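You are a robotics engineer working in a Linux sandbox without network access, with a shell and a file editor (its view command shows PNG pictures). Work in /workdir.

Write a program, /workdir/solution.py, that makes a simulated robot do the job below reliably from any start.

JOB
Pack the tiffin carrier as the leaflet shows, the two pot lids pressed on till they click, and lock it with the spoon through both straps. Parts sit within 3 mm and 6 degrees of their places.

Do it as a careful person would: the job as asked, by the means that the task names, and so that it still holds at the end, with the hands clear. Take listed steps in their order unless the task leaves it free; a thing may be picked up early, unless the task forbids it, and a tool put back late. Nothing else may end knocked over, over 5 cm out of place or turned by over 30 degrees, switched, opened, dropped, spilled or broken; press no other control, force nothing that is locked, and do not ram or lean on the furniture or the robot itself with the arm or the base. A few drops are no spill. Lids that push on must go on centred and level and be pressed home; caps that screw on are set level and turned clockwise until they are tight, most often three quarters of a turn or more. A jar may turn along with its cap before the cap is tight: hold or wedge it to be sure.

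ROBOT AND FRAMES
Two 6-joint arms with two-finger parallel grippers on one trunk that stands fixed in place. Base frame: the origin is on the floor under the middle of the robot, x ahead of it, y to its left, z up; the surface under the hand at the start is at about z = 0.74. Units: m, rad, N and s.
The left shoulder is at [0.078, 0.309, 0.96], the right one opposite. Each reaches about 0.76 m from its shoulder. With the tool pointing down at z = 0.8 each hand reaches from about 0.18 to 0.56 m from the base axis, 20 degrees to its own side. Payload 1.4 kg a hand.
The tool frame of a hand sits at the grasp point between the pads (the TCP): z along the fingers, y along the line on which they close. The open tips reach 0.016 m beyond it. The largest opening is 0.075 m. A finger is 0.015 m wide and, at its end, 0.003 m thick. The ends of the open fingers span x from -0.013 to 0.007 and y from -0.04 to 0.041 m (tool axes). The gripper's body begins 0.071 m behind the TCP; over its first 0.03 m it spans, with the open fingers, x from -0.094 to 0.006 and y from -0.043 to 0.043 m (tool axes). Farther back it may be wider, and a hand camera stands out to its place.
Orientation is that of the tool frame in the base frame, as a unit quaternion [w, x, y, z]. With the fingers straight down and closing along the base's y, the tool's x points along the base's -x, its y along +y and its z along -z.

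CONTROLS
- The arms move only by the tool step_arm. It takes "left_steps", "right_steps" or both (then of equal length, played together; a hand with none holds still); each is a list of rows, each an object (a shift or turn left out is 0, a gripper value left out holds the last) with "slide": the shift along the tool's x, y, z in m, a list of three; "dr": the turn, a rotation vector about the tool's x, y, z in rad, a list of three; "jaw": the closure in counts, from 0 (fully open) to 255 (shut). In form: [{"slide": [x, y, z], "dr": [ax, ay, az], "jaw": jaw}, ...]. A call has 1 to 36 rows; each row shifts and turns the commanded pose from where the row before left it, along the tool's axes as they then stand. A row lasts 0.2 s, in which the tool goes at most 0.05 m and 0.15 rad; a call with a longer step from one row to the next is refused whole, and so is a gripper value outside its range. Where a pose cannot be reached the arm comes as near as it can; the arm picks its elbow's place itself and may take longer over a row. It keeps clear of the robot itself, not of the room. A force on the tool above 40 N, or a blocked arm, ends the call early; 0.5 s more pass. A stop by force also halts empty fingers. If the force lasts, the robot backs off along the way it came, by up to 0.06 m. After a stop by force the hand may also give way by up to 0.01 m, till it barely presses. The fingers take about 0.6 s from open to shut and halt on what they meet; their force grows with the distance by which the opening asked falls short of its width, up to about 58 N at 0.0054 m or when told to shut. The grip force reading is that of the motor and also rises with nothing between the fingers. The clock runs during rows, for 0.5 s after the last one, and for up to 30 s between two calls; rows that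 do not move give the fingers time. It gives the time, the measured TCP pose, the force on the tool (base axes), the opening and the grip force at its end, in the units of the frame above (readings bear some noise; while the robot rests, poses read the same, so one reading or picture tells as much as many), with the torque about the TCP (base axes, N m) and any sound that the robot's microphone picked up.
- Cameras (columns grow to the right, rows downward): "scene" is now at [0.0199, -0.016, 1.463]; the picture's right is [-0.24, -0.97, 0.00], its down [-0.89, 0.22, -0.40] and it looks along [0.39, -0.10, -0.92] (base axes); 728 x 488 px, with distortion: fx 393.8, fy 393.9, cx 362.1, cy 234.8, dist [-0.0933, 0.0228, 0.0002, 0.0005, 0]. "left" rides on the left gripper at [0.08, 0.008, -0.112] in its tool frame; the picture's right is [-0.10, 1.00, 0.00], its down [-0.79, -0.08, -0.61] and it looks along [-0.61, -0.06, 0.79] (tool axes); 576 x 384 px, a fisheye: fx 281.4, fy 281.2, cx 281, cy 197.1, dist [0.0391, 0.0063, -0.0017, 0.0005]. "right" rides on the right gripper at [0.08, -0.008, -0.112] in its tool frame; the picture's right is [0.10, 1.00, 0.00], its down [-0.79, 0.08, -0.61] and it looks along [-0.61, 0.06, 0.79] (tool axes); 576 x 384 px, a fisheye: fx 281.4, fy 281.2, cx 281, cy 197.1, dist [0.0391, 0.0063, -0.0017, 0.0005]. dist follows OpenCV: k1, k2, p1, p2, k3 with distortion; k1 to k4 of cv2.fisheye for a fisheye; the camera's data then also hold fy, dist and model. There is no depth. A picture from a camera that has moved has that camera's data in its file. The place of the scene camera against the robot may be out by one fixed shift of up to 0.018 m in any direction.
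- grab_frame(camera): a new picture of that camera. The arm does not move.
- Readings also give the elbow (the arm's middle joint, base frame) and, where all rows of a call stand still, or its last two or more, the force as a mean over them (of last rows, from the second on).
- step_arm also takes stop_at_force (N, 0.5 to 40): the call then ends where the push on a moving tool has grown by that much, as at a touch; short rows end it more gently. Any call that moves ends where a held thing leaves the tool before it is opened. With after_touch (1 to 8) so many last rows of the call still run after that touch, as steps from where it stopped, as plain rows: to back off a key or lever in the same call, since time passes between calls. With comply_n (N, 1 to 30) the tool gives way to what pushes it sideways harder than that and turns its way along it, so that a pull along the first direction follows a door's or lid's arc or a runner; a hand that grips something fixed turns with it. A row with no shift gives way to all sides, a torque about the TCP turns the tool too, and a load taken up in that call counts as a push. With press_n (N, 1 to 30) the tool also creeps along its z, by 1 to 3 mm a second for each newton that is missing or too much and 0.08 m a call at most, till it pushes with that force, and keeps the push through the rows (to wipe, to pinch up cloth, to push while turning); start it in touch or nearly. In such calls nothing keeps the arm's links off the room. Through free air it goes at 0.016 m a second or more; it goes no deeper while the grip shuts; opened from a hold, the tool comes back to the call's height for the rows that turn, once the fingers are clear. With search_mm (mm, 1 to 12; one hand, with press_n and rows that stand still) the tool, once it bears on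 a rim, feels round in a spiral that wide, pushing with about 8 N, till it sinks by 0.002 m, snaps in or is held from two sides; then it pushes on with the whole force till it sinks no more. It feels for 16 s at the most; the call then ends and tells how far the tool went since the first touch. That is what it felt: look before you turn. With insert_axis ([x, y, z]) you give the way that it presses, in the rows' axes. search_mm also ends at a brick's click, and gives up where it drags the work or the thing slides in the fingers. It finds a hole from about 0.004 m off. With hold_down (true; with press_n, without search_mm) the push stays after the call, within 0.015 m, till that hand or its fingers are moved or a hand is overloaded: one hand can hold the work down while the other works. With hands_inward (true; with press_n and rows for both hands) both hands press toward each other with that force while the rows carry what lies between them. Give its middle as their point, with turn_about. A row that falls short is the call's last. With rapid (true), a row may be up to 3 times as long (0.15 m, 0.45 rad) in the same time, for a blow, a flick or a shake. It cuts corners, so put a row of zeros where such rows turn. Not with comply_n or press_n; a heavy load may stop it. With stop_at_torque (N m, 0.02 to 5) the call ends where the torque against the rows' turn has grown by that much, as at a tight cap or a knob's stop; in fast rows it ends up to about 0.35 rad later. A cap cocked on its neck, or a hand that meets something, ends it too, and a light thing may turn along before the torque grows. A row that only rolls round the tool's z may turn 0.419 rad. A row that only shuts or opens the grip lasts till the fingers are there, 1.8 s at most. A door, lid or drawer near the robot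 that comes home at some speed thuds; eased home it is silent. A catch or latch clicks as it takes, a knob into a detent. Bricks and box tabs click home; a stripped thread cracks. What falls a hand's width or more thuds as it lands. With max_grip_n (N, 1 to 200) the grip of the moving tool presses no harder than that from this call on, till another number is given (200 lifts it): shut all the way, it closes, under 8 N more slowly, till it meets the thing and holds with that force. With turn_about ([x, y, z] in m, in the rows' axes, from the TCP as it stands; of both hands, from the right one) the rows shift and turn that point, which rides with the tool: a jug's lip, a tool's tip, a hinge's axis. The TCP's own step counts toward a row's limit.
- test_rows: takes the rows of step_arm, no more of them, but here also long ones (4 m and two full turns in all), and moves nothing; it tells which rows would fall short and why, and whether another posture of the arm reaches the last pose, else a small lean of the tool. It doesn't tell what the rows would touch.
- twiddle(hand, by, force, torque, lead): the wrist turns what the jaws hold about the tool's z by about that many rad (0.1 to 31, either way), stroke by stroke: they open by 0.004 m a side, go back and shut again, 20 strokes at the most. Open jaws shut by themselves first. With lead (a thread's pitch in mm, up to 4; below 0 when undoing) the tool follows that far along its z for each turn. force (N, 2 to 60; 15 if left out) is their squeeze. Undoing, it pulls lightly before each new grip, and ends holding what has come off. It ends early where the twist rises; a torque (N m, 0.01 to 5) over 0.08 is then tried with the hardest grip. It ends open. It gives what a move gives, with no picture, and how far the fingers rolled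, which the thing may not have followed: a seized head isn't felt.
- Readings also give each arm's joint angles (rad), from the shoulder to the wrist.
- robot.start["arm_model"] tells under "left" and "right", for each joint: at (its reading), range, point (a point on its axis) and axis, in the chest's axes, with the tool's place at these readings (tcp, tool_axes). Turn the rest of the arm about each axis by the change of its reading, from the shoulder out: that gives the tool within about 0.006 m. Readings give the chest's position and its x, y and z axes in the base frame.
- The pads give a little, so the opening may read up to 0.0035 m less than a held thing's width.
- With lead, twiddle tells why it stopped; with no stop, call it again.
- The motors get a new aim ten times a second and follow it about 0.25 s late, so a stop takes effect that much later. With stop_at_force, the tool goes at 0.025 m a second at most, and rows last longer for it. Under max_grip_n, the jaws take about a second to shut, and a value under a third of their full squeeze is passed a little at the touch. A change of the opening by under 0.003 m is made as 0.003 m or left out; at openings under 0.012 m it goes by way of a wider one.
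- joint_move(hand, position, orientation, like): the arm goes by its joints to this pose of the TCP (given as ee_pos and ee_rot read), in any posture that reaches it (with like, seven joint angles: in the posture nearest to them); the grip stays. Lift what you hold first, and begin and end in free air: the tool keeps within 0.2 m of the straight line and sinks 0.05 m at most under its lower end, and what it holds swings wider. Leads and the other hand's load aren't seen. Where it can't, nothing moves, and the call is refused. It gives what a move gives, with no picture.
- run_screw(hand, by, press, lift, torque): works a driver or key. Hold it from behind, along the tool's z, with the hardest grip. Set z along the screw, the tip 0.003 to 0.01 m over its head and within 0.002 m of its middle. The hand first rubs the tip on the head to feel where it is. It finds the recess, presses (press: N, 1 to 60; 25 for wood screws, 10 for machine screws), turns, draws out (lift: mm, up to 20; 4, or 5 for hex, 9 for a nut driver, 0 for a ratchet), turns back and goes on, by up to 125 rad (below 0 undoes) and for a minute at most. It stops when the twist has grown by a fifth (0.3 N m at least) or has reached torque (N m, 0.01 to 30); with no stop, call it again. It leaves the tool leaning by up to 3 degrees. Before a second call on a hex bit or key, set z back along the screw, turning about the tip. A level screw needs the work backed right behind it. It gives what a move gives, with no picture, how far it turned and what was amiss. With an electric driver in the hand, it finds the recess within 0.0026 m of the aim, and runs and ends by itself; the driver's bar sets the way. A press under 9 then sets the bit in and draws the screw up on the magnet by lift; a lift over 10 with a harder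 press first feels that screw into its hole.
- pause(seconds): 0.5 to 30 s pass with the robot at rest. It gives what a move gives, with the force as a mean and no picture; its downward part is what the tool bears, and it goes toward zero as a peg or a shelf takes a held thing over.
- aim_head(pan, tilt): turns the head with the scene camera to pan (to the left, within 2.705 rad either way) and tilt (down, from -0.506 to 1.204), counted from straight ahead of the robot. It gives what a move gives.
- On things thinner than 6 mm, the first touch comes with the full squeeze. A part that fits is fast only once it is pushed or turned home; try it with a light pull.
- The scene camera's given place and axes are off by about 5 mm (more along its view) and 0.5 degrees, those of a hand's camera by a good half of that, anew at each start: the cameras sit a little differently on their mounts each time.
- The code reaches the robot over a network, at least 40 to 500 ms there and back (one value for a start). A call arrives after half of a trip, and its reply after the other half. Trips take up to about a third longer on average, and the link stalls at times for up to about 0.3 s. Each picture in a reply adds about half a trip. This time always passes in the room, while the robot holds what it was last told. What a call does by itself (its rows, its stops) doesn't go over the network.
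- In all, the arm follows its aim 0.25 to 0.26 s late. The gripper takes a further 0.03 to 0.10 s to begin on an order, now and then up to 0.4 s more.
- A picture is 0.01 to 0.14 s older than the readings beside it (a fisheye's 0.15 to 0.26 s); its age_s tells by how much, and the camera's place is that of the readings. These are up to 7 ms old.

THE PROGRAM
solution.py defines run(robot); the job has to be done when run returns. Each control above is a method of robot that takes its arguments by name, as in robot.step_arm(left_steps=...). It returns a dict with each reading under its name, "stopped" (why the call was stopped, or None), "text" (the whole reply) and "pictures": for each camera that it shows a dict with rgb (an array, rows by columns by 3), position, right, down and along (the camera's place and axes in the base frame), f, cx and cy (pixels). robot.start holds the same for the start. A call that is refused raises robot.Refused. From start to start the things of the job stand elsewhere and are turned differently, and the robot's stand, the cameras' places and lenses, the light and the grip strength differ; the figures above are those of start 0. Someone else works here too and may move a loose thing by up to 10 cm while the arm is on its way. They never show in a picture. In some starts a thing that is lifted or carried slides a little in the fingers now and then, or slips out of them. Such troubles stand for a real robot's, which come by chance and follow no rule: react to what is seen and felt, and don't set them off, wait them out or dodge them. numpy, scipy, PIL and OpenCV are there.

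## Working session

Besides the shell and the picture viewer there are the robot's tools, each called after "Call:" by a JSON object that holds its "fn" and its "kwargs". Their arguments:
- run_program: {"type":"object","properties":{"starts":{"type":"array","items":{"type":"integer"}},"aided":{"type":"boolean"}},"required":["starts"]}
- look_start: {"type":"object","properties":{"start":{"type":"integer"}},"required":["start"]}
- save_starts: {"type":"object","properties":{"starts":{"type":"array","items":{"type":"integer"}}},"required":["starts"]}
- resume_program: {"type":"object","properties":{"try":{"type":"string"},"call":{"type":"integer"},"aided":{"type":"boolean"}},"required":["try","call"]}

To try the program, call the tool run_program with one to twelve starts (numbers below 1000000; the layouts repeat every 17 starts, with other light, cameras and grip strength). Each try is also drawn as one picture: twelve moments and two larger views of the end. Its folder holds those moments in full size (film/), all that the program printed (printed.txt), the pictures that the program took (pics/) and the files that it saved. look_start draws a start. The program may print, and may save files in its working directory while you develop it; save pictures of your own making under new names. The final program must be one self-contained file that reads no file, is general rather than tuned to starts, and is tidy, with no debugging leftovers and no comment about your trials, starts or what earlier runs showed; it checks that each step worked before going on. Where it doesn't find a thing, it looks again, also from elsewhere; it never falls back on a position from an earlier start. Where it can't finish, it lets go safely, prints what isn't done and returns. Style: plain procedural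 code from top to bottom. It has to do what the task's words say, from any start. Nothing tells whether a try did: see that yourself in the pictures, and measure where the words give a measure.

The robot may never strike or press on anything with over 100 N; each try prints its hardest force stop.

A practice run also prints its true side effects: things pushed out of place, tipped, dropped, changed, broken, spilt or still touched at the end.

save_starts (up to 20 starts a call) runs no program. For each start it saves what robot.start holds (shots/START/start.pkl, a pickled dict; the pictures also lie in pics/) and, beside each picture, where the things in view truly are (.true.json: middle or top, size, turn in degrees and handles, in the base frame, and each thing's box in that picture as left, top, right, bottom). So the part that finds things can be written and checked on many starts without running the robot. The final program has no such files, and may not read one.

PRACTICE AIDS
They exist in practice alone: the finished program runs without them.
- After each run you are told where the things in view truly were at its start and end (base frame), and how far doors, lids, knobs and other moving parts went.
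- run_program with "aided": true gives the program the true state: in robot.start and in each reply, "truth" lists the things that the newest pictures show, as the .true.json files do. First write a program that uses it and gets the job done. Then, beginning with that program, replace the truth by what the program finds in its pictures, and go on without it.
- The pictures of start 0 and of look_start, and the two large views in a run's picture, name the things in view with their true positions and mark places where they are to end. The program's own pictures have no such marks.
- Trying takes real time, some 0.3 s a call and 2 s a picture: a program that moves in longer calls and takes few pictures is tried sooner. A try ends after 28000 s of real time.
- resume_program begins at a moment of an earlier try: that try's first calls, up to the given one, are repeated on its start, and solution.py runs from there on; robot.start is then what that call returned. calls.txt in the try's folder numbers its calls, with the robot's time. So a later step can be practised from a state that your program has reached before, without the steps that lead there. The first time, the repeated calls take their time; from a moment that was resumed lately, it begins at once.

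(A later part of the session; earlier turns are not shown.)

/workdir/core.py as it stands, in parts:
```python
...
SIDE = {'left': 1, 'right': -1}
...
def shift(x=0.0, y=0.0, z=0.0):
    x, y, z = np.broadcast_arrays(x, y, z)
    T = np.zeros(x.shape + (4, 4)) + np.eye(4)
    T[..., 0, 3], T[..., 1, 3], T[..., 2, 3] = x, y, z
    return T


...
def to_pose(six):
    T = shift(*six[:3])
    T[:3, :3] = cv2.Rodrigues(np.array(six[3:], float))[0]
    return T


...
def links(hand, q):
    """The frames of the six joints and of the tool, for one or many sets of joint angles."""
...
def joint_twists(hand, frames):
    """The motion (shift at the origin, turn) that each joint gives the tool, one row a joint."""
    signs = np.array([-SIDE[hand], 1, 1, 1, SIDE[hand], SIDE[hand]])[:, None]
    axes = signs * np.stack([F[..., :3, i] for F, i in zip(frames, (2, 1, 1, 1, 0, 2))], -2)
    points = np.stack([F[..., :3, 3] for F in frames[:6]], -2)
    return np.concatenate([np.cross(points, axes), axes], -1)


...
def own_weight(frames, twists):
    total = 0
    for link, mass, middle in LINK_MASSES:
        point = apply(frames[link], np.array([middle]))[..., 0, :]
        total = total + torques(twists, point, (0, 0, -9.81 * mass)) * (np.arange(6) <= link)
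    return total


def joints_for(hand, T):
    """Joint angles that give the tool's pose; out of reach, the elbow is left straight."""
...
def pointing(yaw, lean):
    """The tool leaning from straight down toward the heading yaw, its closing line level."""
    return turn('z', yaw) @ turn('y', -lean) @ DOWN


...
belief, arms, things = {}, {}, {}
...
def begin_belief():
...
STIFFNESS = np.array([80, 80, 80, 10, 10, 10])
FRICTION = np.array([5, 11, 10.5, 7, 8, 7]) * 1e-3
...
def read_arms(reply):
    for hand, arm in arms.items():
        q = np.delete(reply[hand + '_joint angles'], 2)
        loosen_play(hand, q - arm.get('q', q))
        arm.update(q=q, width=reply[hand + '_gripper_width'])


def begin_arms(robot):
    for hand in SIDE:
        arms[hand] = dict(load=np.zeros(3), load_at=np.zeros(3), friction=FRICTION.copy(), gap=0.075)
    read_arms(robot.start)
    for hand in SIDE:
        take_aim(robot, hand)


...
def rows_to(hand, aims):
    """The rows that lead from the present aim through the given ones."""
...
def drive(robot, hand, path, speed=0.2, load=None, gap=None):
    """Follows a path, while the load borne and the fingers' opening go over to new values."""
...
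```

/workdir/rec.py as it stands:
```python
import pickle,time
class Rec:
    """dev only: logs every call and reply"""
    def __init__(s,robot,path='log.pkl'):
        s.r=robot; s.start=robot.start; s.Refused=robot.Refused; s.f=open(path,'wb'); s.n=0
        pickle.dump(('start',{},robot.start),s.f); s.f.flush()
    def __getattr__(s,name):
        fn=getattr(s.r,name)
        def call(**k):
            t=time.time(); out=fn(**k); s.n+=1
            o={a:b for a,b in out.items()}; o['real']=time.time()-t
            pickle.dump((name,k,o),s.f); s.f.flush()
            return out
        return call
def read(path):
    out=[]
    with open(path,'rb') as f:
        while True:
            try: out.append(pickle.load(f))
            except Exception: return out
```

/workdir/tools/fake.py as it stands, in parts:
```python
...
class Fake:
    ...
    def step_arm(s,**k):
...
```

```bash
cd /workdir; cut -c1-190 runs/009_start12/printed.txt | head -235
```

```text
layout 12
   [2] pic1 left frae:0.92/4 gret!:0.63/0
   [2] pic2 right frae:0.83/7 ricr:1.00/15 spon:0.98/9 empr:0.93/9 curr:0.96/9
   [3] t=5 l rows 10 miss [ 0.8  2.3  6.1 -0.3 -0.1  1.8] slack [ -5.8 -13.3   4.4  -6.7  -7.9  -8.8] w 75.0 F [ 1.1 -0.4  0.3] 
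   [4] pic3 left frae:0.80/5
   [5] t=8 l rows 14 miss [ 2.3 -5.2  5.   5.5  6.   3.9] slack [-7.3 -5.8  5.5  1.5  2.   3.1] w 75.0 F [ 2.2 -0.5  1.5] 
   [6] pic4 left frae:0.81/0
   [7] t=13 l rows 20 miss [-8.   9.4 -8.5  4.8 -5.1 -6.1] slack [ 3.   1.6 -2.   2.2 -2.9 -0.9] w 75.0 F [ 0.3 -1.8 -1.8] 
   [8] t=16 r rows 10 miss [-1.4 -2.8 -5.3 -3.6 -3.1 -2.2] slack [ 6.4 -8.2 -5.2 -3.4 -4.9 -4.8] w 75.0 F [2.  0.5 0.1] 
   [9] pic5 right frae:0.89/10
   [10] t=19 r rows 14 miss [-2.8 -4.1  6.4  2.1  5.1  3. ] slack [-2.2 -6.9  4.1  4.9  2.9  4. ] w 75.0 F [2.  0.4 1.3] 
   [11] pic6 right hane!:0.41/2 frae:0.92/16 topd:1.00/9
   [12] t=24 r rows 20 miss [ 1.   4.4 -1.5  2.8 -0.1  0.9] slack [-6.   6.6 -9.   4.2 -7.9 -7.9] w 75.0 F [ 0.6  2.2 -1.8] 
== checkpoint survey at call 12
===== rice tier
('right', 54) 1.9109100543093822 [-13.9  53.5  52.7 -17.2 163.2   2.4]
   [14] t=34 r rows 41 miss [ 2.5  2.2 -2.  -0.7 -1.   2.2] slack [  2.5 -13.2  12.5  -6.3  -7.    4.8] w 19.5 F [ 3.1  1.8 -0.1] 
   [15] pic7 right frae:0.83/6
  align [-2.8  2.2  2.3 -0.4  0.3  0.2]
   [16] t=36 r rows 4 miss [-0.3  5.1  2.5 -2.7  1.7 -3. ] slack [ -7.2 -18.3  10.1  -3.7  -8.7  -6.2] w 19.5 F [1.5 1.7 0.3] 
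   [17] pic8 right frae:0.78/7
  align [ 0.1  1.8  3.4 -0.3  0.3 -0.2]
   [18] t=38 r rows 4 miss [-0.6  0.6 -2.4  8.2  1.9  5.7] slack [ -6.6 -18.9  -8.6   2.1 -10.5   2.2] w 19.5 F [-0.8  0.8 -1.1] 
   [19] pic9 right frae:0.83/2 gret!:0.50/0
  align [ 0.7  1.5 -0.6 -0.3  0.3  0.4]
   [20] t=40 r rows 10 miss [ -2.7   2.7 -14.4   9.8  -3.4  -1.1] slack [ -2.3   8.3  24.9 -16.8  -4.6  -5.9] w 19.5 F [0.7 0.4 0.7] 
   [21] pic10 right frae:0.76/2 ricr:0.84/8 gret!:0.25/0
  align [-0.3 -1.8 -3.3  0.  -0.1  0. ]
   [22] t=42 r rows 4 miss [ 3.4 -0.1  7.9 -3.7  8.1  6.1] slack [  4.3   7.3  17.  -13.2   3.3   2. ] w 19.5 F [ 0.7 -0.5  1.4] 
   [23] pic11 right frae:0.91/4 gret!:0.07/0
  align [3.1 0.6 0.9 0.1 0.5 0.5]
   [24] t=44 r rows 4 miss [-1.7 -0.5 -3.2  5.  -2.1 -6.7] slack [  6.    7.3  -0.9  -4.1 -10.7  -5.4] w 19.5 F [-2.1 -1.8  0.3] 
   [25] pic12 right frae:0.90/1 gret!:0.00/0
  align [ 0.7  0.3 -0.7 -0.2  0.  -0.2]
   [26] t=45 r rows 3 miss [-1.7 -0.5 -3.2  5.  -6.1 -6.7] slack [ 6.   7.3 -0.9 -4.1 -6.7 -5.4] w 3.0 F [-2.7 -1.6  1.3] 
   [27] pic13 right frae:0.90/2 ricr:0.86/1 gret!:0.01/0
  in hand [ 0.3  0.7  0.6 -0.5  0.2  0.7]
   [28] t=47 r rows 6 miss [  0.2   4.9 -12.6   6.4  -3.1  -5.8] slack [  4.8 -15.9   2.1   0.8  -4.6  -1.1] w 2.9 F [ 2.6  1.5 -2.9] 
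   [29] t=50 r rows 9 miss [ 1.2  3.5  2.7 -6.2 -0.2 -4. ] slack [  3.8 -14.4 -13.2  13.3  -7.8  -3. ] w 2.9 F [ 0.2 -0.8 -4.2] 
   [30] pic14 right frae:0.86/2 ricr:0.82/0 redt!:0.52/0
  in hand [ 0.3  0.6  0.7 -0.8  0.3  0.5] [0.3 0.2 0.3 0.1 0.1 0.2]
   [32] t=66 r rows 70 miss [-3.9 -3.3 -3.6  1.8 -3.  -2.7] slack [-1.1 14.4 -6.8  5.7 -4.8 -4.2] w 2.9 F [-3.5 -0.3 -3.5] 
   [33] pic15 right ricr:0.87/0 frae:0.86/7 gret!:0.62/0
  align [-0.1  1.4 -2.8  0.7 -0.1 -0.2]
   [34] t=68 r rows 4 miss [-2.  -2.6  0.6  0.4  1.3 -5.3] slack [ 0.9 17.  -7.5  4.4 -6.   0.6] w 2.9 F [-1.9  0.4 -3.2] 
   [35] pic16 right ricr:0.79/0 frae:0.96/2 gret!:0.62/0
  align [ 0.7  0.4 -1.2  0.2 -0.  -0.2]
   [36] t=70 r rows 4 miss [ 5.   7.6 -4.9  2.4 -1.3  5.5] slack [ 5.9  9.4 -2.7  1.  -4.   8.8] w 2.9 F [-2.2 -1.5 -4. ] 
   [37] pic17 right ricr:0.83/0 frae:0.96/3 gret!:0.62/0
  align [-0.  -0.3  1.5 -0.4  0.2  0.3]
   [38] t=71 r rows 4 miss [-3.4  4.9 -0.5 -4.   0.9 -4.1] slack [ -0.6 -17.4  18.9  -8.3  -3.9  -0.9] w 2.9 F [ 2.3  1.5 -1.1] 
   [39] pic18 right ricr:0.84/0 frae:1.00/2 gret!:0.62/0
  align [ 0.6 -1.4  1.3 -0.1  0.1 -0. ]
   [40] t=73 r rows 4 miss [ 3.7 -9.5  8.6  2.6  0.5  4.8] slack [ 5.7 -8.  10.3  3.  -4.   8.3] w 2.9 F [ 1.3 -0.5 -2.5] 
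   [41] pic19 right ricr:0.88/0 frae:1.00/3 gret!:0.61/0
  align [ 0.9  3.4 -0.4 -0.1  0.1  0.2]
   [42] t=74 r rows 4 miss [ 0.9  2.5 -8.6  3.9  1.2 -2.1] slack [ 5.7 11.6 -2.1 -0.6 -5.2 -3.5] w 2.9 F [-2.6 -1.6 -3.1] 
  unc [0.6 0.7 0.9 0.2 0.1 0.2] in hand [ 0.3  0.4  0.7 -1.2  0.1  0.5]
== checkpoint ricer_hover at call 42
   [43] t=77 r rows 11 miss [  0.1   5.  -10.    4.2   0.2  -2.7] slack [  4.9 -15.9  20.6 -11.   -8.2   9.7] w 2.9 F [ 2.4  0.8 -0.1] 
   [44] pic20 right ricr:0.73/0 frae:1.00/1 gret!:0.12/0
  rel [  0.1  -0.9 170.6   0.   -0.1  -0.2]
   [45] t=83 r rows 24 miss [-0.8 -7.5 -2.6  4.   4.5  6.5] slack [  5.8  18.6  13.2 -10.6   3.1   0.5] w 2.9 F [ 0.5  0.9 -1.1] 
   [46] pic21 right frae:0.85/9 ricr:0.89/0
  align [-0.2  1.4 -3.2  0.5 -0.8  0.1]
   [47] t=84 r rows 4 miss [-2.5 -2.3  7.2 -5.3 -6.4 -1.8] slack [  8.3  20.8 -15.2   7.5   9.2   2. ] w 2.9 F [-2.3 -0.5 -1.4] 
   [48] pic22 right frae:0.90/2 ricr:0.86/0
  align [ 1.5  1.3  0.9 -0.  -0.3  0.2]
   [49] t=86 r rows 4 miss [  0.    8.1 -11.    6.1   3.1  -0.6] slack [ 8.3 12.9 -4.2  1.   5.5  2.4] w 2.9 F [-0.7 -2.3 -2.7] 
   [50] pic23 right frae:0.87/2 ricr:0.88/0
  align [-0.  -0.6  0.3 -0.3  0.3 -0.1]
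   [51] t=89 r rows 10 miss [ -3.6 -10.8   5.1  -2.2  -1.8  -0.5] slack [-1.4 21.9  5.6 -4.1 -6.1  7.7] w 2.9 F [ 0.   0.6 -1.5] 
   [52] pic24 right frae:0.85/4 ricr:0.87/0
  rel [ 0.5 -0.3  2.7 -0.3  0.1  0.2]
   [53] t=91 r rows 7 miss [ -5.8 -14.9   1.9  11.8  -6.2   1.2] slack [  0.8  25.9   8.6 -18.8  -1.8   5.8] w 2.9 F [-1.3 -0.4  4.3] 
   [54] pic25 right frae:0.88/1 ricr:0.89/2
  rel [-0.8  0.3  1.2 -0.3 -0.2  0.1]
   [55] t=93 r rows 3 miss [ -1.8 -16.9   1.9  14.8  -8.2   1.2] slack [ -3.2  27.9   8.6 -21.8   0.2   5.8] w 19.9 F [-0.1  0.3  0.9] 
   [56] t=96 r rows 10 miss [-5.2  6.4 -7.  11.3 -0.2 -1.2] slack [  0.2 -17.4  -3.5  -4.3  -7.8   8.2] w 19.9 F [ 0.5  0.5 -2.1] 
   [57] pic26 right frae:0.93/1 ricr:0.85/1
  final [  -0.3    0.2    3.5   -0.4    0.1 -179.7] [0.3 0.2 0.4 0.2 0.2 0.1]
   [58] t=100 r rows 18 miss [-5.  -0.9 -1.7  3.6 -4.2 -3.9] slack [-0.  11.9 -8.8  3.4 -3.8 -3.1] w 19.9 F [-3.  -0.9 -0.8] 
   [59] pic27 right ricr:0.91/2 frae:0.83/1
  final [  -0.3    0.2    3.5   -0.5    0.  -179.8] [0.3 0.2 0.4 0.2 0.2 0.1] frame [ 423.9 -161.3    0.8   -0.4   -0.1  -97.4]
== checkpoint ricer_done at call 59
===== inner lid 1
('right', 5) 0.38194892828930416 [ -1.3   0.   20.9   0.  172.    0. ]
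   [60] t=108 r rows 31 miss [-7.3  2.   1.5  2.8 -0.6 -2.7] slack [ 2.3  9.   9.  -9.8  8.6  9.7] w 32.9 F [-0.2  0.3 -0.1] 
   [61] pic28 right ricr:0.90/0 frae:0.80/1
  align [-1.  -3.2  0.6  0.4  0.1  0.1]
   [62] t=110 r rows 4 miss [  1.6 -11.1   3.3  -3.   -3.5   0. ] slack [10.6 -1.9  6.  -6.8 -3.9  9.7] w 32.9 F [ 0.9 -0.9  1. ] 
   [63] pic29 right inn1:0.99/10 ricr:0.87/0 frae:0.83/1 redd!:0.91/0
  align [-1.3 -0.3 -0.8 -0.3 -0.5  0.4]
   [64] t=113 r rows 15 miss [-4.  -7.8  7.8  0.7 -1.7 -9.3] slack [ 9.  18.8  2.7 -7.7 -6.3  2.3] w 32.9 F [0.4 0.2 1.1] 
   [65] pic30 right ricr:0.76/0 frae:0.80/0 gred!:0.70/0 redd!:0.79/0
  align [ 1.6 -2.2 -0.5 -0.1  0.1 -0.3]
   [66] t=115 r rows 4 miss [ 2.2  5.5 -9.1 -2.7  3.8  8.7] slack [ 6.7 13.3 -9.3 -5.7  5.9  7.7] w 32.9 F [-1.8 -0.6  0.1] 
   [67] pic31 right ricr!:0.80/1 frae:0.91/0 gred!:0.69/0 redd!:0.79/0
  align [-2.5  2.5  0.3 -0.1 -0.3  0.3]
   [68] t=117 r rows 4 miss [-6.8 -4.3  5.3  8.1 -5.6 -7.7] slack [ 3.5 -4.4  6.5  0.2 -4.5  1.3] w 32.9 F [ 0.8  0.6 -1. ] 
   [69] pic32 right ricr:0.88/0 frae:0.74/0 gred!:0.83/0 redd!:0.66/0
  align [ 3.1 -2.5 -0.5  0.1  0.6 -0.4]
   [70] t=118 r rows 4 miss [ 1.9  7.8 -7.9 -2.1 -0.5  0.9] slack [ 11.7   9.8  -6.7 -11.7  12.   14.4] w 32.9 F [-1.8 -0.7  1.8] 
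   [71] t=120 r rows 3 miss [ 3.9  7.8 -7.9 -2.1  1.5  0.9] slack [  9.7   9.8  -6.7 -11.7  10.   14.4] w 16.1 F [-1.3 -0.1  1.5] 
   [72] pic33 right ricr!:0.73/0 frae:0.81/1 inn1:1.00/1 redd!:0.78/0
  in hand [-1.7  0.1 -0.2 -0.2  0.2 -0.1]
   [73] t=122 r rows 7 miss [ -0.4 -10.6   0.3   3.4  -0.3  -0.3] slack [  5.4  -0.4 -10.8   3.7   8.3   7.3] w 16.1 F [-0.4 -0.9 -2.4] 
   [74] t=125 r rows 13 miss [ 0.2 -6.3 -0.7  5.6 -0.5  0.2] slack [ 4.8 -4.7 -9.7  1.4  8.5  6.8] w 16.1 F [-0.3 -0.2 -2.4] 
   [75] pic34 right ricr:0.92/0 frae:0.84/0 inn1:0.93/0 redd!:0.82/0
  in hand [-1.9  0.1  0.1 -0.2  0.2 -0.1] [0.3 0.1 0.4 0.2 0.2 2.9]
   [77] t=134 r rows 40 miss [ -0.2   2.2 -10.1  10.    1.4   3.8] slack [ 5.2  8.8 -0.4 -3.   6.5  3.2] w 16.1 F [-3.1 -1.3 -2.2] 
   [78] pic35 right inn1:0.56/1 ricr:0.90/2 frae:0.91/2
  align [ 0.6  2.7 -2.7  0.   0.6  0.1]
   [79] t=136 r rows 4 miss [-2.   8.5  1.2 -1.  -0.9 -6.1] slack [ -2.8 -21.7  19.4 -16.    7.4  -4.7] w 16.1 F [3.7 2.2 2.3] 
   [80] pic36 right inn1:0.67/1 ricr:0.90/6 frae:0.86/2
  align [ 1.2  1.2  3.6  0.2  1.  -0.7]
   [81] t=138 r rows 4 miss [-1.3 -2.3  0.1 -0.4 -4.  -2.7] slack [ -1.5 -19.4  19.3 -15.4  11.4  12. ] w 16.1 F [3.4 1.8 1.6] 
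   [82] pic37 right inn1:0.63/0 ricr:0.87/0 frae:0.89/2
  align [ 0.2  0.1 -0.2 -0.3  0.2 -0.2]
  unc [0.3 0.2 0.3 0.3 0.4 3. ] in hand [-1.8  0.1 -0.4 -0.2  1.4  0. ]
== checkpoint inne1_hover at call 82
   [83] t=141 r rows 12 miss [ 1.2  5.4 -5.4  7.2 -3.  -1.2] slack [  3.8 -16.4  15.9 -14.3  11.    8.2] w 16.1 F [ 3.3  0.9 -0.6] 
   [84] pic38 right inn1:0.73/0 ricr:0.90/1 frae:0.96/1
  rel [ -0.3  -1.2 169.7  -0.4   0.2  -0.3]
   [85] t=146 r rows 24 miss [ 2.1 -8.7  1.6  3.2 -0.3 -0.9] slack [  2.9  19.7   8.9 -10.1  -7.7  -6.1] w 16.1 F [ 1.  -0.1  1.4] 
   [86] pic39 right ricr:0.74/1 frae:0.97/3 inn1:0.93/6
  align [ 1.2 -0.8 -2.6 -0.4 -1.8  0. ]
   [87] t=148 r rows 4 miss [-5.5  5.6 -0.6 -0.1 -3.5 -2.4] slack [ -1.6  14.  -11.5   3.6  -4.2  -3.7] w 16.1 F [-4.2 -0.9  0. ] 
   [88] pic40 right ricr:0.93/7 frae:0.94/9 inn1:0.83/2
  align [ 1.5  0.5  1.3 -0.4 -0.4 -0.1]
   [89] t=150 r rows 4 miss [-1.3  1.  -3.   3.5  2.  -5. ] slack [-0.3 13.1 -8.5 -0.   9.7  0.3] w 16.1 F [-2.4 -0.3 -0.7] 
   [90] pic41 right ricr:0.76/2 frae:1.00/1 inn1:0.99/1
  align [-1.1 -0.3 -0.5  0.2  0.5 -0.2]
   [91] t=151 r rows 4 miss [ 5.1  7.1  1.5 -3.9  2.7  6.4] slack [  4.6 -16.   11.  -10.1   7.    7.9] w 16.1 F [ 2.1  0.2 -0.6] 
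   [92] t=154 r rows 9 miss [ -0.6 -24.1 -12.3  38.1   0.8  -1.1] slack [ -4.4  35.1  22.8 -45.1  -8.8  -5.9] w 16.2 F [-0.4  0.3  5.9] 
   [93] pic42 right ricr:0.98/2 frae:0.97/8 inn1:0.62/8
  rel [-0.6 -1.1 12.8 -0.9  1.3  0. ]
   [94] t=157 r rows 11 miss [-1.3 -3.  -9.  14.2 -0.3 -2.1] slack [ -3.7  14.   19.5 -21.2  -7.7  -4.9] w 16.2 F [1.1 0.3 2.6] 
   [95] pic43 right ricr:0.98/1 frae:0.94/5 inn1!:0.53/6
  rel [-0.2 -0.4 -1.7 -0.3  0.5  0. ]
   [96] t=158 r rows 3 miss [-3.3 -3.   0.   5.2 -3.3 -2.1] slack [ -1.7  14.   10.5 -12.2  -4.7  -4.9] w 33.2 F [-0.2  0.   1.5] 
   [97] t=161 r rows 9 miss [-3.4  3.9  3.4 -0.1 -0.2 -1.3] slack [ -1.6 -14.9 -13.9   7.1  -7.8  -5.7] w 33.2 F [ 0.1  0.3 -0.8] 
   [98] pic44 right ricr:0.96/2 frae:0.97/14 inn1:0.89/2
  final [ 0.8 -0.8 31.2  1.1 -0.4 90. ] [0.3 0.1 0.4 0.2 0.3 2. ]
   [99] t=165 r rows 18 miss [-4.6 -8.1  5.4 -5.  -2.  -2.5] slack [ -0.4  19.1 -15.9  12.   -6.   -4.5] w 33.2 F [-3.   0.2 -1.1] 
   [100] pic45 right ricr:0.97/0 frae:0.88/1 inn1:0.73/0
  final [ 0.8 -0.9 31.3  1.2 -0.4 89.9] [0.2 0.1 0.4 0.2 0.2 2. ] frame [ 423.6 -160.9    0.2   -0.5    0.2  -97.3]
== checkpoint inne1_done at call 100
===== chapati tier
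('right', 54) 0.26713263967187284 [-13.9  53.5  52.7 -17.2 163.2   2.4]
   [101] t=171 r rows 19 miss [-3.9 -2.3  6.8 -0.1 -2.3 -1.9] slack [ 8.9 13.3  3.7 -6.9 -5.7 -5.1] w 19.2 F [0.7 0.8 1.5] 
   [102] pic46 right gret!:0.57/1
  align [ 2.2  0.5 -0.5 -0.2 -0.1  0.3]
   [103] t=172 r rows 4 miss [ 4.3 -1.8  1.5 -8.1  3.6 -4.4] slack [  4.6  15.1 -18.8   0.1   6.7  -1.1] w 19.2 F [-2.1 -3.3 -0.4] 
   [104] pic47 right gret!:0.51/1
  align [-1.2  0.2  0.5  0.2 -0.1 -0.5]
   [105] t=175 r rows 10 miss [-1.1 -2.6 -2.2  8.5 -1.2  2.4] slack [ -3.9  13.6  12.7 -15.5  -6.8   4.6] w 19.2 F [ 0.3 -0.3  0.9] 
   [106] pic48 right char:0.94/9 gret!:0.00/0
  align [-1.2  1.2 -1.5 -0.2  0.1 -0. ]
   [107] t=177 r rows 4 miss [ -1.1   0.7   7.9 -11.    5.4  -1.5] slack [-2.8 13.   4.8 -4.4  3.8 -7.9] w 19.2 F [-0.8 -0.2  0.9] 
   [108] pic49 right 
  align [ 1.2  0.2  1.6  0.3  0.1 -0.2]
   [109] t=178 r rows 4 miss [ 0.6  0.5 -5.5 12.9 -2.5 -0.4] slack [ -3.4  13.  -10.7  -3.4  -9.8   6.5] w 19.2 F [-1.9 -1.2  0.2] 
   [110] pic50 right 
  align [ 0.9  0.5 -1.  -0.2  0.4  0.1]
   [111] t=180 r rows 3 miss [ 0.6  0.5 -7.5 10.9 -2.5  5.6] slack [-3.4 13.  -8.7 -1.4 -9.8  0.5] w 2.9 F [-1.  -1.9  0.1] 
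   [112] pic51 right char:0.88/1
  in hand [ 1.1  0.8  0.9 -0.7 -0.5  0.6]
   [113] t=182 r rows 6 miss [-3.6 -2.4 -8.8  1.4 -4.2  1.4] slack [-1.4 -8.4 -1.5  6.4 -3.6  5.8] w 2.9 F [ 0.   1.5 -2.6] 
   [114] t=185 r rows 10 miss [-2.8 -1.7 -6.6 -3.4 -0.  -4.9] slack [-2.2 -9.1 -3.7 11.5 -7.9 -1.8] w 2.9 F [-0.3  0.  -3.7] 
   [115] pic52 right char:0.90/0
  in hand [ 1.   0.7  1.  -0.8 -0.4  0.7] [0.3 0.2 0.3 0.1 0.1 0.1]
   [116] t=192 r rows 35 miss [ -2.2 -16.2 -11.3  -5.7  -9.4  -2.8] slack [-2.8 27.4  1.1  1.5  2.  -3.5] w 2.8 F [-3.1 -0.3 -2.1] 
   [117] pic53 right char:0.84/1 ricr:0.86/1 frae!:0.74/3 inn1:0.93/2 gret!:0.52/0
  align [-2.7 -2.5 -8.5  1.8 -1.4 -0.8]
   [118] t=194 r rows 4 miss [  1.4 -17.8  -4.9  -8.4  -6.3  -1.8] slack [ 5.9 45.1 26.9 23.1 23.8 12.1] w 2.8 F [-2.2 -1.1  3.1] 
   [119] pic54 right char:0.81/11 ricr:1.00/4 frae:0.82/5 inn1:0.88/1 gret!:0.51/0
  align [-2.4 -2.3 -7.1  2.4 -1.6 -1.1]
   [120] t=196 r rows 4 miss [ -4.1  -9.  -13.8  -4.2  -4.1   0.6] slack [10.  54.1 19.5 25.1 27.2 10.9] w 2.9 F [-2.8 -3.4  3.2] 
   [121] pic55 right char:0.81/27 ricr:0.87/1 frae:0.85/1 inn1:0.87/1 gret!:0.57/1
  align [-1.5 -2.5 -6.6  1.9 -2.6 -0.4]
   [122] t=197 r rows 4 miss [  1.3 -11.9 -12.2  -6.7   2.1  -1. ] slack [ 8.7 66.  31.5 30.3 22.8 11.2] w 2.9 F [-2.9 -2.2  6.3] 
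   [123] pic56 right char:0.74/30 ricr:0.91/0 frae:0.82/3 inn1:0.91/0 gret!:0.67/0
  align [-1.3 -3.1 -6.8  2.  -2.7 -0.4]
   [124] t=199 r rows 4 miss [ -2.7  -4.5 -13.   -9.4  -0.9  -0.7] slack [11.4 70.5 44.3 37.6 21.5 11. ] w 3.1 F [ 0.1 -2.9 10.7] 
   [125] pic57 right char!:0.31/8 ricr:0.88/1 frae:0.88/4 inn1:0.84/0 gret!:0.18/0 redt!:0.32/0
  align [-1.  -4.5 -4.9  1.4 -0.6 -0.2]
   [126] t=200 r rows 4 miss [ -1.   -1.2   9.8 -12.4  15.2   0.5] slack [12.4 71.5 55.3 47.9  4.4  9.9] w 3.6 F [-0.3 -2.5  9.4] 
  unc [1.1 0.9 0.9 0.6 0.6 0.5] in hand [ 5.2 -0.   3.6 -2.1 -5.5  1.1]
== checkpoint chapr_hover at call 126
   [127] t=203 r rows 12 miss [ -0.5 -56.5 -45.3   1.8   6.2   7.5] slack [  5.5  45.9  56.8  -0.6 -14.6   1.4] w 3.2 F [ 0.3 -1.6  9.8] 
   [128] pic58 right char!:0.24/15 ricr:0.87/4 frae:0.93/8 inn1:0.93/0 gret!:0.51/0
  rel [ -0.  -10.6 159.3  -5.1  -3.3  -1. ]
   [129] t=208 r rows 20 miss [   7.8 -162.   -81.1  131.6   62.6    6.1] slack [  -2.8  173.2   93.4 -129.4  -58.4  -11.5] w 7.5 F [-10.2  -3.   32. ] 
   [130] pic59 right char!:0.12/10 ricr!:0.45/6 frae:0.73/5 inn1!:0.27/0 curr!:0.00/0 redd!:0.07/1
  align [-11.9   2.9 -72.3   7.3   1.   -2. ]
   [132] t=209 r rows 4 miss [  30.8 -171.4  -81.5  141.8   77.1   16.8] slack [ 0.  -7.  -6.1  7.6 -0.  -0.1] w 2.8 F [ 0.5 -0.2  0. ] stopped in row 2 (right hand): the force on the tool p
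   [133] pic60 right char:0.64/11 ricr!:0.06/0 frae!:0.94/33 inn1!:0.12/1
  align [-10.6   3.8 -72.9   4.5   2.5  -2. ]
   [134] t=212 r rows 4 miss [ -9.5  -2.6   3.2  -4.3  -4.1 -16.8] slack [-0.5 17.7 10.5 -6.6 -7.   2.3] w 2.8 F [-0.4  0.3 -0.7] 
   [135] pic61 right char:0.84/0 ricr!:0.22/0 frae!:0.92/62
  align [ 2.2 -1.4 -1.   0.   0.1 -0.4]
   [136] t=213 r rows 4 miss [ 2.9  0.   3.7 -8.1  0.1  6.3] slack [ 6.6 17.6  6.8  1.5 -7.1 10. ] w 2.7 F [ 0.3 -0.6 -1.4] 
   [137] t=216 r rows 10 miss [-2.7 -6.6 -6.5  3.7 -1.9 -1. ] slack [-2.3 17.7 17.2 -9.9 -6.  -5.7] w 2.7 F [0.  0.7 0. ] 
   [138] pic62 right char:0.79/0 ricr!:0.42/12 frae:0.90/12
  rel [ 0.8  0.1  3.5  0.3  0.1 -0.9]
   [139] t=218 r rows 7 miss [ 0.7 -2.3 -5.8  9.  -3.4  3.9] slack [ -5.7  13.3  16.3 -16.   -4.6 -10.9] w 2.7 F [ 1.7 -0.2  5.6] 
   [140] pic63 right char:0.88/1 ricr:0.61/1 frae:0.76/15
  rel [ 0.8  0.1 -0.7 -0.  -0.4 -0.8]
   [141] t=220 r rows 3 miss [ 0.7 -4.3 -5.8  9.  -2.4  5.9] slack [ -5.7  15.3  16.3 -16.   -5.6 -12.9] w 19.7 F [-0.3 -0.3  0.4] 
   [142] t=223 r rows 10 miss [-3.3  2.6  4.1 -2.7 -3.3 -1.3] slack [ -1.7 -13.6 -14.6   9.7  -4.7  -5.7] w 19.7 F [-0.1  0.2 -2.2] 
   [143] pic64 right ricr!:0.51/1 frae:0.97/6 char:0.86/0
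  final [ -0.7   0.5  49.8   2.1  -0.4 179.1] [0.3 0.2 0.3 0.2 0.2 0.1]
   [144] t=227 r rows 15 miss [-4.9 -0.7  1.   2.4 -2.3 -2.9] slack [ -0.1  11.7 -11.5   4.6  -5.7  -4.1] w 19.7 F [-4.  -1.7 -3.6] 
   [145] pic65 right char:0.95/0 ricr!:0.11/1 frae:1.00/0
  final [ -0.7   0.5  49.7   2.1  -0.4 179.1] [0.3 0.2 0.3 0.2 0.2 0.1] frame [ 427.5 -160.7   -0.1   -1.2   -0.4  -95.8]
== checkpoint chapr_done at call 145
   [146] t=233 r rows 27 miss [ 1.   1.4 -8.5  2.8  1.9  3.9] slack [ -6.  -12.4  -2.   -9.8   6.1   3.1] w 19.7 F [-0.2  1.8 -3.2] 
   [147] pic66 scene char:0.99/4 frae:0.89/3 ricr!:0.11/0 topd:1.00/9
```

View /workdir/runs/009_start12/film.png

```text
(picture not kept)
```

```bash
cd /workdir/tools; cat > s1.py <<'EOF'
from dev import *
np.set_printoptions(precision=1)
L=read(f'/workdir/runs/{sys.argv[1]}/log.pkl'); aim={}; rows=[]
for i,(n,k,o) in enumerate(L):
    if n=='joint_move':
        T=shift(*k['position']); T[:3,:3]=Rotation.from_quat(np.roll(k['orientation'],-1)).as_matrix(); aim[k['hand']]=T
    if n=='step_arm':
        for h in SIDE:
            if h+'_steps' not in k: continue
            for r in k[h+'_steps']: aim[h]=aim[h]@to_pose(r.get('slide',[0,0,0])+r.get('dr',[0,0,0]))
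            q=np.delete(o[h+'_joint angles'],2); fr=links(h,q); tw=joint_twists(h,fr); F=np.array(o.get(h+'_mean force',o[h+'_force'])); M=np.array(o[h+'_moment'])
            tau=tw@np.r_[F,M+np.cross(fr[6][:3,3],F)]
            rows.append(np.r_[i,(joints_for(h,aim[h])-q)*1e3,-tau/STIFFNESS*1e3])
            if int(sys.argv[2])<=i<=int(sys.argv[3]): print(i,h[0],len(k[h+'_steps']),rows[-1][1:7],rows[-1][7:],rows[-1][1:7]-rows[-1][7:],own_weight(fr,tw)[1:4])
R=np.array(rows); R=R[R[:,0]<115]
for j in range(6): p=np.polyfit(R[:,1+j],R[:,7+j],1); print(j,p.round(2).tolist(),np.std(R[:,7+j]-np.polyval(p,R[:,1+j])).round(1))
print(L[16][2]['text'])
EOF
python s1.py 009_start12 3 60
```

```text
3 l 10 [ -5.8 -13.3   4.4  -6.7  -7.9  -8.8] [-1.8  2.   8.1 50.5  7.6 -1.2] [ -4.  -15.3  -3.7 -57.2 -15.5  -7.6] [6.  5.3 0.2]
5 l 14 [-7.3 -5.8  5.5  1.5  2.   3.1] [-2.3  4.9 14.2 67.2 11.3 -3.8] [ -5.1 -10.7  -8.7 -65.7  -9.3   6.9] [4.3 5.3 0.2]
7 l 20 [ 3.   1.6 -2.   2.2 -2.9 -0.9] [ -2.7  -4.   -9.9 -43.3  10.7  -4.3] [  5.7   5.7   8.   45.4 -13.6   3.3] [4.5 5.2 0.4]
8 r 10 [ 6.4 -8.2 -5.2 -3.4 -4.9 -4.8] [  3.   -0.9   2.9  27.9 -11.7   1.2] [  3.4  -7.2  -8.1 -31.3   6.9  -6. ] [5.8 5.4 0.3]
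10 r 14 [-2.2 -6.9  4.1  4.9  2.9  4. ] [-0.8  2.   7.4 33.5  3.8 -0. ] [ -1.4  -8.8  -3.3 -28.6  -1.    4.1] [3.9 5.3 0.3]
12 r 20 [-6.   6.6 -9.   4.2 -7.9 -7.9] [ -1.9  -4.7 -12.  -52.3  10.2  -6.3] [ -4.1  11.3   3.   56.5 -18.1  -1.6] [4.5 5.2 0.4]
13 r 36 [ 3.  -7.4  3.3 -0.1 -7.1  3.2] [ -0.9  11.9  18.6 106.8   2.5  12.8] [   3.9  -19.2  -15.2 -107.    -9.6   -9.5] [11.4  5.4  0.2]
14 r 5 [  2.5 -13.2  12.5  -6.3  -7.    4.8] [  5.2   8.3  15.8  94.3 -18.9  15.2] [  -2.6  -21.5   -3.3 -100.6   12.   -10.4] [11.4  5.3  0.2]
16 r 4 [ -7.2 -18.3  10.1  -3.7  -8.7  -6.2] [-1.6  1.7 10.4 77.7  3.6  8.9] [ -5.6 -20.   -0.3 -81.4 -12.2 -15. ] [11.3  5.3  0.2]
18 r 4 [ -6.6 -18.9  -8.6   2.1 -10.5   2.2] [-0.7 -6.9 -4.1 -4.  -2.2  2.6] [ -5.9 -12.   -4.4   6.1  -8.3  -0.4] [11.3  5.3  0.2]
20 r 10 [ -2.3   8.3  24.9 -16.8  -4.6  -5.9] [ -1.7   4.5  -0.5 -23.3   6.8  -7.9] [ -0.6   3.8  25.3   6.5 -11.4   2. ] [11.5  5.1  0.2]
22 r 4 [  4.3   7.3  17.  -13.2   3.3   2. ] [ 3.5  4.4  4.5 15.5 -3.3  4.1] [  0.8   2.9  12.5 -28.7   6.5  -2.1] [11.5  5.1  0.2]
24 r 4 [  6.    7.3  -0.9  -4.1 -10.7  -5.4] [  -0.7   -8.6  -17.8 -105.1    1.4  -20.5] [  6.7  15.9  17.  101.  -12.1  15.1] [11.5  5.1  0.2]
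26 r 3 [ 6.   7.3 -0.9 -4.1 -6.7 -5.4] [  0.6  -5.4 -11.4 -71.3  -2.9 -11.6] [ 5.4 12.7 10.6 67.1 -3.7  6.2] [11.5  5.1  0.2]
28 r 6 [  4.8 -34.6  -9.2 -19.3  -1.4  -6.4] [  2.3 -17.2  -1.7  51.8  -7.2   4.9] [  2.5 -17.4  -7.5 -71.1   5.8 -11.3] [11.5  5.2  0.2]
29 r 9 [  3.8 -33.1 -24.8  -6.8  -4.5  -8.3] [  0.2 -25.3 -17.4 -34.1  -0.3  -6.5] [ 3.6 -7.9 -7.4 27.3 -4.2 -1.8] [11.4  5.3  0.2]
31 r 36 [ -1.6 -20.1   0.5 -23.1   8.7   4.5] [ 1.4 -5.7  1.2 35.2  2.   5. ] [ -3.  -14.4  -0.6 -58.3   6.7  -0.5] [4.9 5.3 0.2]
32 r 34 [ -1.1   0.7 -18.4 -13.5  -3.7  -9.4] [ -2.2 -16.7 -24.2 -99.4   6.6 -23.7] [  1.1  17.3   5.8  85.9 -10.3  14.3] [7.  5.3 0.1]
34 r 4 [  0.9   3.3 -19.  -13.9  -5.   -4.4] [ -2.4 -12.8 -16.  -58.    8.6 -13.9] [  3.3  16.1  -3.   44.1 -13.5   9.5] [7.1 5.2 0.1]
36 r 4 [  5.9  -4.3 -14.1 -16.3  -3.    4.1] [  0.1 -16.5 -23.6 -92.7  -2.  -12.5] [ 5.8 12.2  9.6 76.4 -0.9 16.6] [7.2 5.2 0.1]
38 r 4 [ -0.6 -31.1   7.4 -26.3  -3.   -5.8] [-0.3 -7.9  2.4 57.3  0.2  8.9] [ -0.3 -23.2   5.  -83.6  -3.2 -14.8] [7.2 5.2 0.1]
40 r 4 [  5.7 -21.6  -1.2 -14.8  -3.    3.4] [  1.4 -11.6  -6.1  18.1  -7.2   3.8] [  4.3 -10.    4.9 -32.9   4.2  -0.4] [7.1 5.2 0.1]
42 r 4 [  5.7  -2.1 -13.6 -18.8  -4.2  -8.5] [   1.1  -16.5  -26.1 -112.7   -4.6  -22.5] [ 4.5 14.4 12.5 93.9  0.5 14. ] [7.2 5.2 0.1]
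43 r 11 [  4.9 -29.7   9.  -29.2  -7.2   4.7] [  2.2  -6.    6.1  71.2 -15.2  14.3] [   2.7  -23.7    2.9 -100.4    8.    -9.6] [7.2 5.3 0.1]
45 r 24 [  5.8   4.9   3.2 -29.    4.5  -4.5] [ 0.5 -4.2 -1.7 -2.3  5.1 -3.4] [  5.3   9.1   4.9 -26.8  -0.5  -1.1] [7.7 4.6 0.1]
47 r 4 [  8.3   7.2 -25.   -9.7  10.9  -2.7] [  1.  -16.2 -24.4 -97.8   0.3 -12.5] [ 7.3 23.4 -0.7 88.1 10.6  9.8] [7.7 4.5 0.1]
49 r 4 [  8.3  -0.9 -14.  -15.8   7.9  -2.1] [  3.1 -12.5 -14.2 -48.8  -6.3  -8.8] [ 5.2 11.6  0.1 33.1 14.1  6.7] [7.9 4.5 0.1]
51 r 10 [ -1.4   8.1  -4.  -21.9  -4.    3. ] [-0.4 -6.6 -3.9 -8.9 -1.8 -3. ] [ -1.   14.7  -0.2 -13.   -2.2   5.9] [7.9 4.3 0.1]
53 r 7 [  0.8  25.9   8.6 -18.8  -1.8   5.8] [ -0.   15.9   5.3 -31.8  23.1 -10. ] [  0.8  10.    3.3  13.  -25.   15.8] [7.8 4.3 0.1]
55 r 3 [ -3.2  27.9   8.6 -21.8   0.2   5.8] [-0.1  0.9  0.9  2.3  3.3 -0.9] [ -3.1  27.    7.7 -24.1  -3.1   6.7] [7.8 4.3 0.1]
56 r 10 [  0.2 -17.4  -3.5  -4.3  -7.8   8.2] [-1.4 -5.3 -3.2  6.3 -1.1  2.8] [  1.6 -12.1  -0.3 -10.6  -6.7   5.4] [7.6 4.7 0.1]
58 r 18 [-0.  11.9 -8.8  3.4 -3.8 -3.1] [ -0.6  -4.6 -12.2 -67.8  -1.2 -11.3] [ 0.6 16.5  3.4 71.1 -2.7  8.2] [7.2 5.2 0.1]
60 r 31 [ 2.3  9.   9.  -9.8  8.6  9.7] [-1.2  2.7  4.7 10.1 11.7 -2.3] [  3.4   6.3   4.3 -20.   -3.1  12. ] [3.7 4.  0.1]
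0 [0.28, -0.57] 1.5
1 [0.23, -2.82] 8.5
2 [0.83, -2.43] 7.3
3 [-1.45, -23.05] 61.4
4 [0.03, 0.77] 9.0
5 [0.56, -1.8] 8.2
t: 36.0
left_ee_pos: [0.099, 0.5617, 1.0606]
left_ee_rot: [0.117, -0.617, 0.773, 0.09]
left_force: [0.0, -1.5, -1.1]
left_mean force: [0.09, -0.12, 0.01]
left_moment: [0.05, 0.01, 0.0]
left_gripper_width: 0.075
left_grasp_force: 0.0
left_joint angles: [-1.428, -0.086, 0.0, 1.573, 1.36, 1.543, -0.075]
left_elbow: [0.06, 0.2981, 1.2229]
right_ee_pos: [0.4375, -0.0127, 0.8381]
right_ee_rot: [-0.104, 0.743, -0.65, -0.12]
right_force: [1.5, 1.7, 0.3]
right_mean force: [2.4, 2.24, -0.55]
right_moment: [-0.02, 0.0, -0.03]
right_gripper_width: 0.0195
right_grasp_force: 0.0
right_joint angles: [0.632, 0.817, 0.0, 1.223, 0.946, 1.29, -1.051]
right_elbow: [0.2321, -0.1751, 1.1411]
right joints allow a turn about the tool's z of: [3.142, -0.873]
chest position: [-0.0002, 0.0, 0.9601]
chest axes: [[1.0, 0.0, 0.0], [0.0, 1.0, 0.0], [0.0, 0.0, 1.0]]
head pan, tilt: [-0.225, 1.098]
```

```bash
cd /workdir; cp solution.py tools/exp_move1.py; cat > solution.py <<'EOF'
import sys
sys.path.insert(0,'/workdir')
from devrun import *
def run(robot):
    robot=Rec(robot); begin_belief(); begin_arms(robot); r=np.random.default_rng(3); out=[]
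    home={'left':joints_for('left',shift(0.40,0.25,0.98)@pointing(-0.2,0.4)),'right':joints_for('right',shift(0.33,-0.15,1.0)@pointing(-0.8,0.4))}
    for h in SIDE: drive(robot,h,home[h][None])
    def play(tag,offs,still=2):
        rows={}
        for h in SIDE:
            aims=home[h]+np.array(offs,float)*1e-3; rows[h]=rows_to(h,aims); arms[h]['aim']=aims[-1]
        n=max(len(x) for x in rows.values())+still
        read_arms(robot.step_arm(**{h+'_steps':x+[{}]*(n-len(x)) for h,x in rows.items()}))
        out.append((tag,np.array(offs[-1],float),*[(arms[h]['q']-home[h])*1e3 for h in SIDE])); print(*out[-1])
    one=np.ones(6); F=FRICTION*1e3
    for a in list(range(0,36,3))+list(range(36,-12,-3)): play('ramp',[a*one])
    for i in range(3): play('still',[a*one],10)
    for j in (1,2,3):
        for a in list(range(-9,30,3)): play(f'ramp{j}',[np.where(np.arange(6)==j,a,-9)])
    for i in range(12):
        t=r.uniform(-8,8,6); play('dither',[t+(-1)**k*F*s for k,s in enumerate(np.linspace(2,0,11))])
    for i in range(12):
        t=r.uniform(-8,8,6); play('dither2',[t+(-1)**(k//2)*F*s for k,s in enumerate(np.linspace(2,0,21))])
    for i in range(10):
        t=r.uniform(-8,8,6); play('approach',[t-50*one]*2+[t-s*one for s in np.linspace(50,0,9)])
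    for i in range(30): play('random',[r.uniform(-2,2,6)*F])
    pickle.dump(out,open('out.pkl','wb'))
EOF
```

```text
(no output)
```

Call:
{"fn": "run_program", "kwargs": {"starts": [12]}}

```text
start 12: the program ran to its end; ended at 265 s after 138 calls; force stops 0; side effects: none; picture: runs/010_start12/film.png
truly, at the start (base frame, m): tiffin frame middle [0.424, -0.16, 0.854], turned -97.0 degrees; rice tier middle [0.494, -0.006, 0.765], turned -94.0 degrees; inner lid middle [0.248, -0.329, 0.747], turned -173.0 degrees; curry tier middle [0.567, 0.172, 0.765], turned -116.0 degrees; inner lid middle [0.412, -0.447, 0.747], turned -84.0 degrees; chapati tier middle [0.307, 0.014, 0.765], turned -93.0 degrees; inner lid middle [0.5, -0.315, 0.747], turned -96.0 degrees; empty tier middle [0.312, 0.181, 0.765], turned -96.0 degrees; green chutney pot middle [0.197, 0.211, 0.753], turned 7.0 degrees; red pickle pot middle [0.473, 0.321, 0.753], turned -23.0 degrees; top lid middle [0.328, -0.618, 0.75], turned 29.0 degrees; carrying handle middle [0.284, -0.147, 0.764], turned -99.0 degrees; locking spoon middle [0.526, -0.502, 0.756], turned -107.0 degrees; green pot lid middle [0.231, -0.442, 0.745], turned 72.0 degrees; red pot lid middle [0.541, -0.199, 0.745], turned 178.0 degrees; tiffin leaflet middle [0.7, -0.223, 0.873], turned -95.0 degrees
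truly, at the end (base frame, m): tiffin frame middle [0.424, -0.16, 0.854], turned -97.0 degrees; rice tier middle [0.494, -0.006, 0.765], turned -94.0 degrees; inner lid middle [0.248, -0.329, 0.747], turned -173.0 degrees; curry tier middle [0.567, 0.172, 0.765], turned -116.0 degrees; inner lid middle [0.412, -0.447, 0.747], turned -84.0 degrees; chapati tier middle [0.307, 0.014, 0.765], turned -93.0 degrees; inner lid middle [0.5, -0.315, 0.747], turned -96.0 degrees; empty tier middle [0.312, 0.181, 0.765], turned -96.0 degrees; green chutney pot middle [0.197, 0.211, 0.753], turned 7.0 degrees; red pickle pot middle [0.473, 0.321, 0.753], turned -23.0 degrees; top lid middle [0.328, -0.618, 0.75], turned 29.0 degrees; carrying handle middle [0.284, -0.147, 0.764], turned -99.0 degrees; locking spoon middle [0.526, -0.502, 0.756], turned -107.0 degrees; green pot lid middle [0.231, -0.442, 0.745], turned 72.0 degrees; red pot lid middle [0.541, -0.199, 0.745], turned 178.0 degrees; gauge tube middle [0.49, 0.42, 0.822], turned -90.0 degrees
8 -10.   -9.8] [ -5.9   1.9   9.8   4.1 -14.2 -11.5] [-3.3  8.1 -6.1 15.7 -5.5 -7.7]
random [-9.8 15.5 20.5 -7.4 -7.5 -8.4] [-10.9   4.9  11.8   1.1 -14.2 -11.5] [-6.3 10.1  7.9  2.7 -3.5 -5.7]
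random [ 2.  -0.7 13.5 -8.1 12.1 -1. ] [-7.9  4.9 12.8 -2.9  3.8 -5.5] [-3.3  8.1  7.9  2.7 -0.5 -5.7]
random [ 6.2 13.3 17.3 -0.   3.5  1.7] [-1.9  4.9 12.8 -2.9 -2.2 -5.5] [-1.3 10.1  7.9  2.7 -0.5 -5.7]
random [ -6.2   0.1  17.9  11.4 -15.3   4.6] [ -7.9   2.9  12.8  10.1 -10.2  -2.5] [-6.3  8.1  7.9 15.7 -6.5 -3.7]
random [ -3.5 -16.  -15.1   8.3  14.7   0.6] [-7.9 -5.1  0.8  8.1  4.8 -4.5] [ -5.3   3.1 -12.1  15.7   6.5  -3.7]
random [ -2.3   0.4  13.8   6.9 -13.9  -8. ] [ -5.9  -4.1   5.8  10.1 -12.2  -9.5] [-6.3  3.1 10.9 11.7 -6.5 -7.7]
random [ 7.4 -0.3  6.6  7.8  4.4  6.5] [ 1.1 -4.1  5.8 10.1 -2.2 -0.5] [-1.3  3.1 10.9 11.7 -0.5 -0.7]
random [  0.9 -11.9 -13.1  13.8 -15.7   5.3] [ -1.9  -5.1   2.8  13.1 -16.2  -0.5] [ -5.3   1.1  -1.1  13.7 -12.5  -0.7]
random [  7.6 -11.8 -19.   -2.8  -5.4  -1.1] [  1.1  -5.1  -1.2   3.1 -12.2  -0.5] [ -1.3  -1.9 -15.1   8.7 -10.5  -1.7]
random [ -1.5  19.4 -16.   12.4 -14.5  12.3] [ -1.9   4.9  -6.2  10.1 -12.2   4.5] [ -5.3   5.1 -15.1  11.7 -12.5   1.3]
random [ -3.3  10.  -20.9  -1.5   5.7   3.6] [-1.9  2.9 -6.2  6.1 -0.2  2.5] [ -6.3   8.1 -15.1  11.7  -5.5   1.3]
random [  6.1 -15.2  -4.1   3.2 -15.1   9.4] [  1.1  -2.1  -6.2   6.1 -16.2   2.5] [ -1.3   1.1 -15.1  13.7  -6.5   6.3]
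random [ -1.7 -11.2 -11.7   4.2 -14.5  -7.2] [ -3.9  -7.1  -6.2   6.1 -17.2  -7.5] [ -5.3   1.1 -15.1  11.7  -8.5  -1.7]
random [ -3.9 -10.6   9.7   2.6  12.9   5.6] [-5.9 -7.1  9.8  4.1 -0.2 -5.5] [ -8.3   1.1 -12.1  11.7   3.5  -0.7]
random [ -4.1  -7.7 -15.8  -7.2   3.3   6.5] [-5.9 -7.1  0.8 -2.9 -0.2 -4.5] [ -6.3   1.1 -20.1  11.7   3.5   3.3]
random [ -4.1  -6.9  12.7  12.8 -13.3 -12. ] [ -5.9  -7.1   4.8  10.1 -14.2  -9.5] [ -8.3   1.1  -6.1  18.7 -10.5 -10.7]
random [  5.2  -0.2  -3.1   3.7   8.3 -12. ] [ -1.9  -5.1   2.8   8.1  -0.2 -14.5] [ -3.3   1.1 -10.1  16.7   1.5 -10.7]
random [ 9.2 20.2 -3.5 -0.9 -7.3  2.4] [-0.9  6.9  2.8  8.1 -9.2 -9.5] [ 0.7 17.1 -8.1 13.7 -1.5 -3.7]
random [-5.9  1.5 17.   0.2 10.5 -9. ] [ -8.9   6.9  14.8   3.1  -0.2 -12.5] [ -6.3  15.1  -3.1  13.7  -0.5 -12.7]
random [  7.7 -16.6 -12.1   6.2  -6.3 -10.7] [ -1.9  -2.1   0.8   3.1 -12.2 -14.5] [ -1.3   3.1 -13.1  16.7  -5.5 -12.7]
random [ -8.3  12.9 -20.2 -12.4  14.3   7.9] [-10.9   2.9  -8.2  -7.9   4.8  -2.5] [ -8.3   6.1 -20.1   1.7   6.5  -1.7]
```

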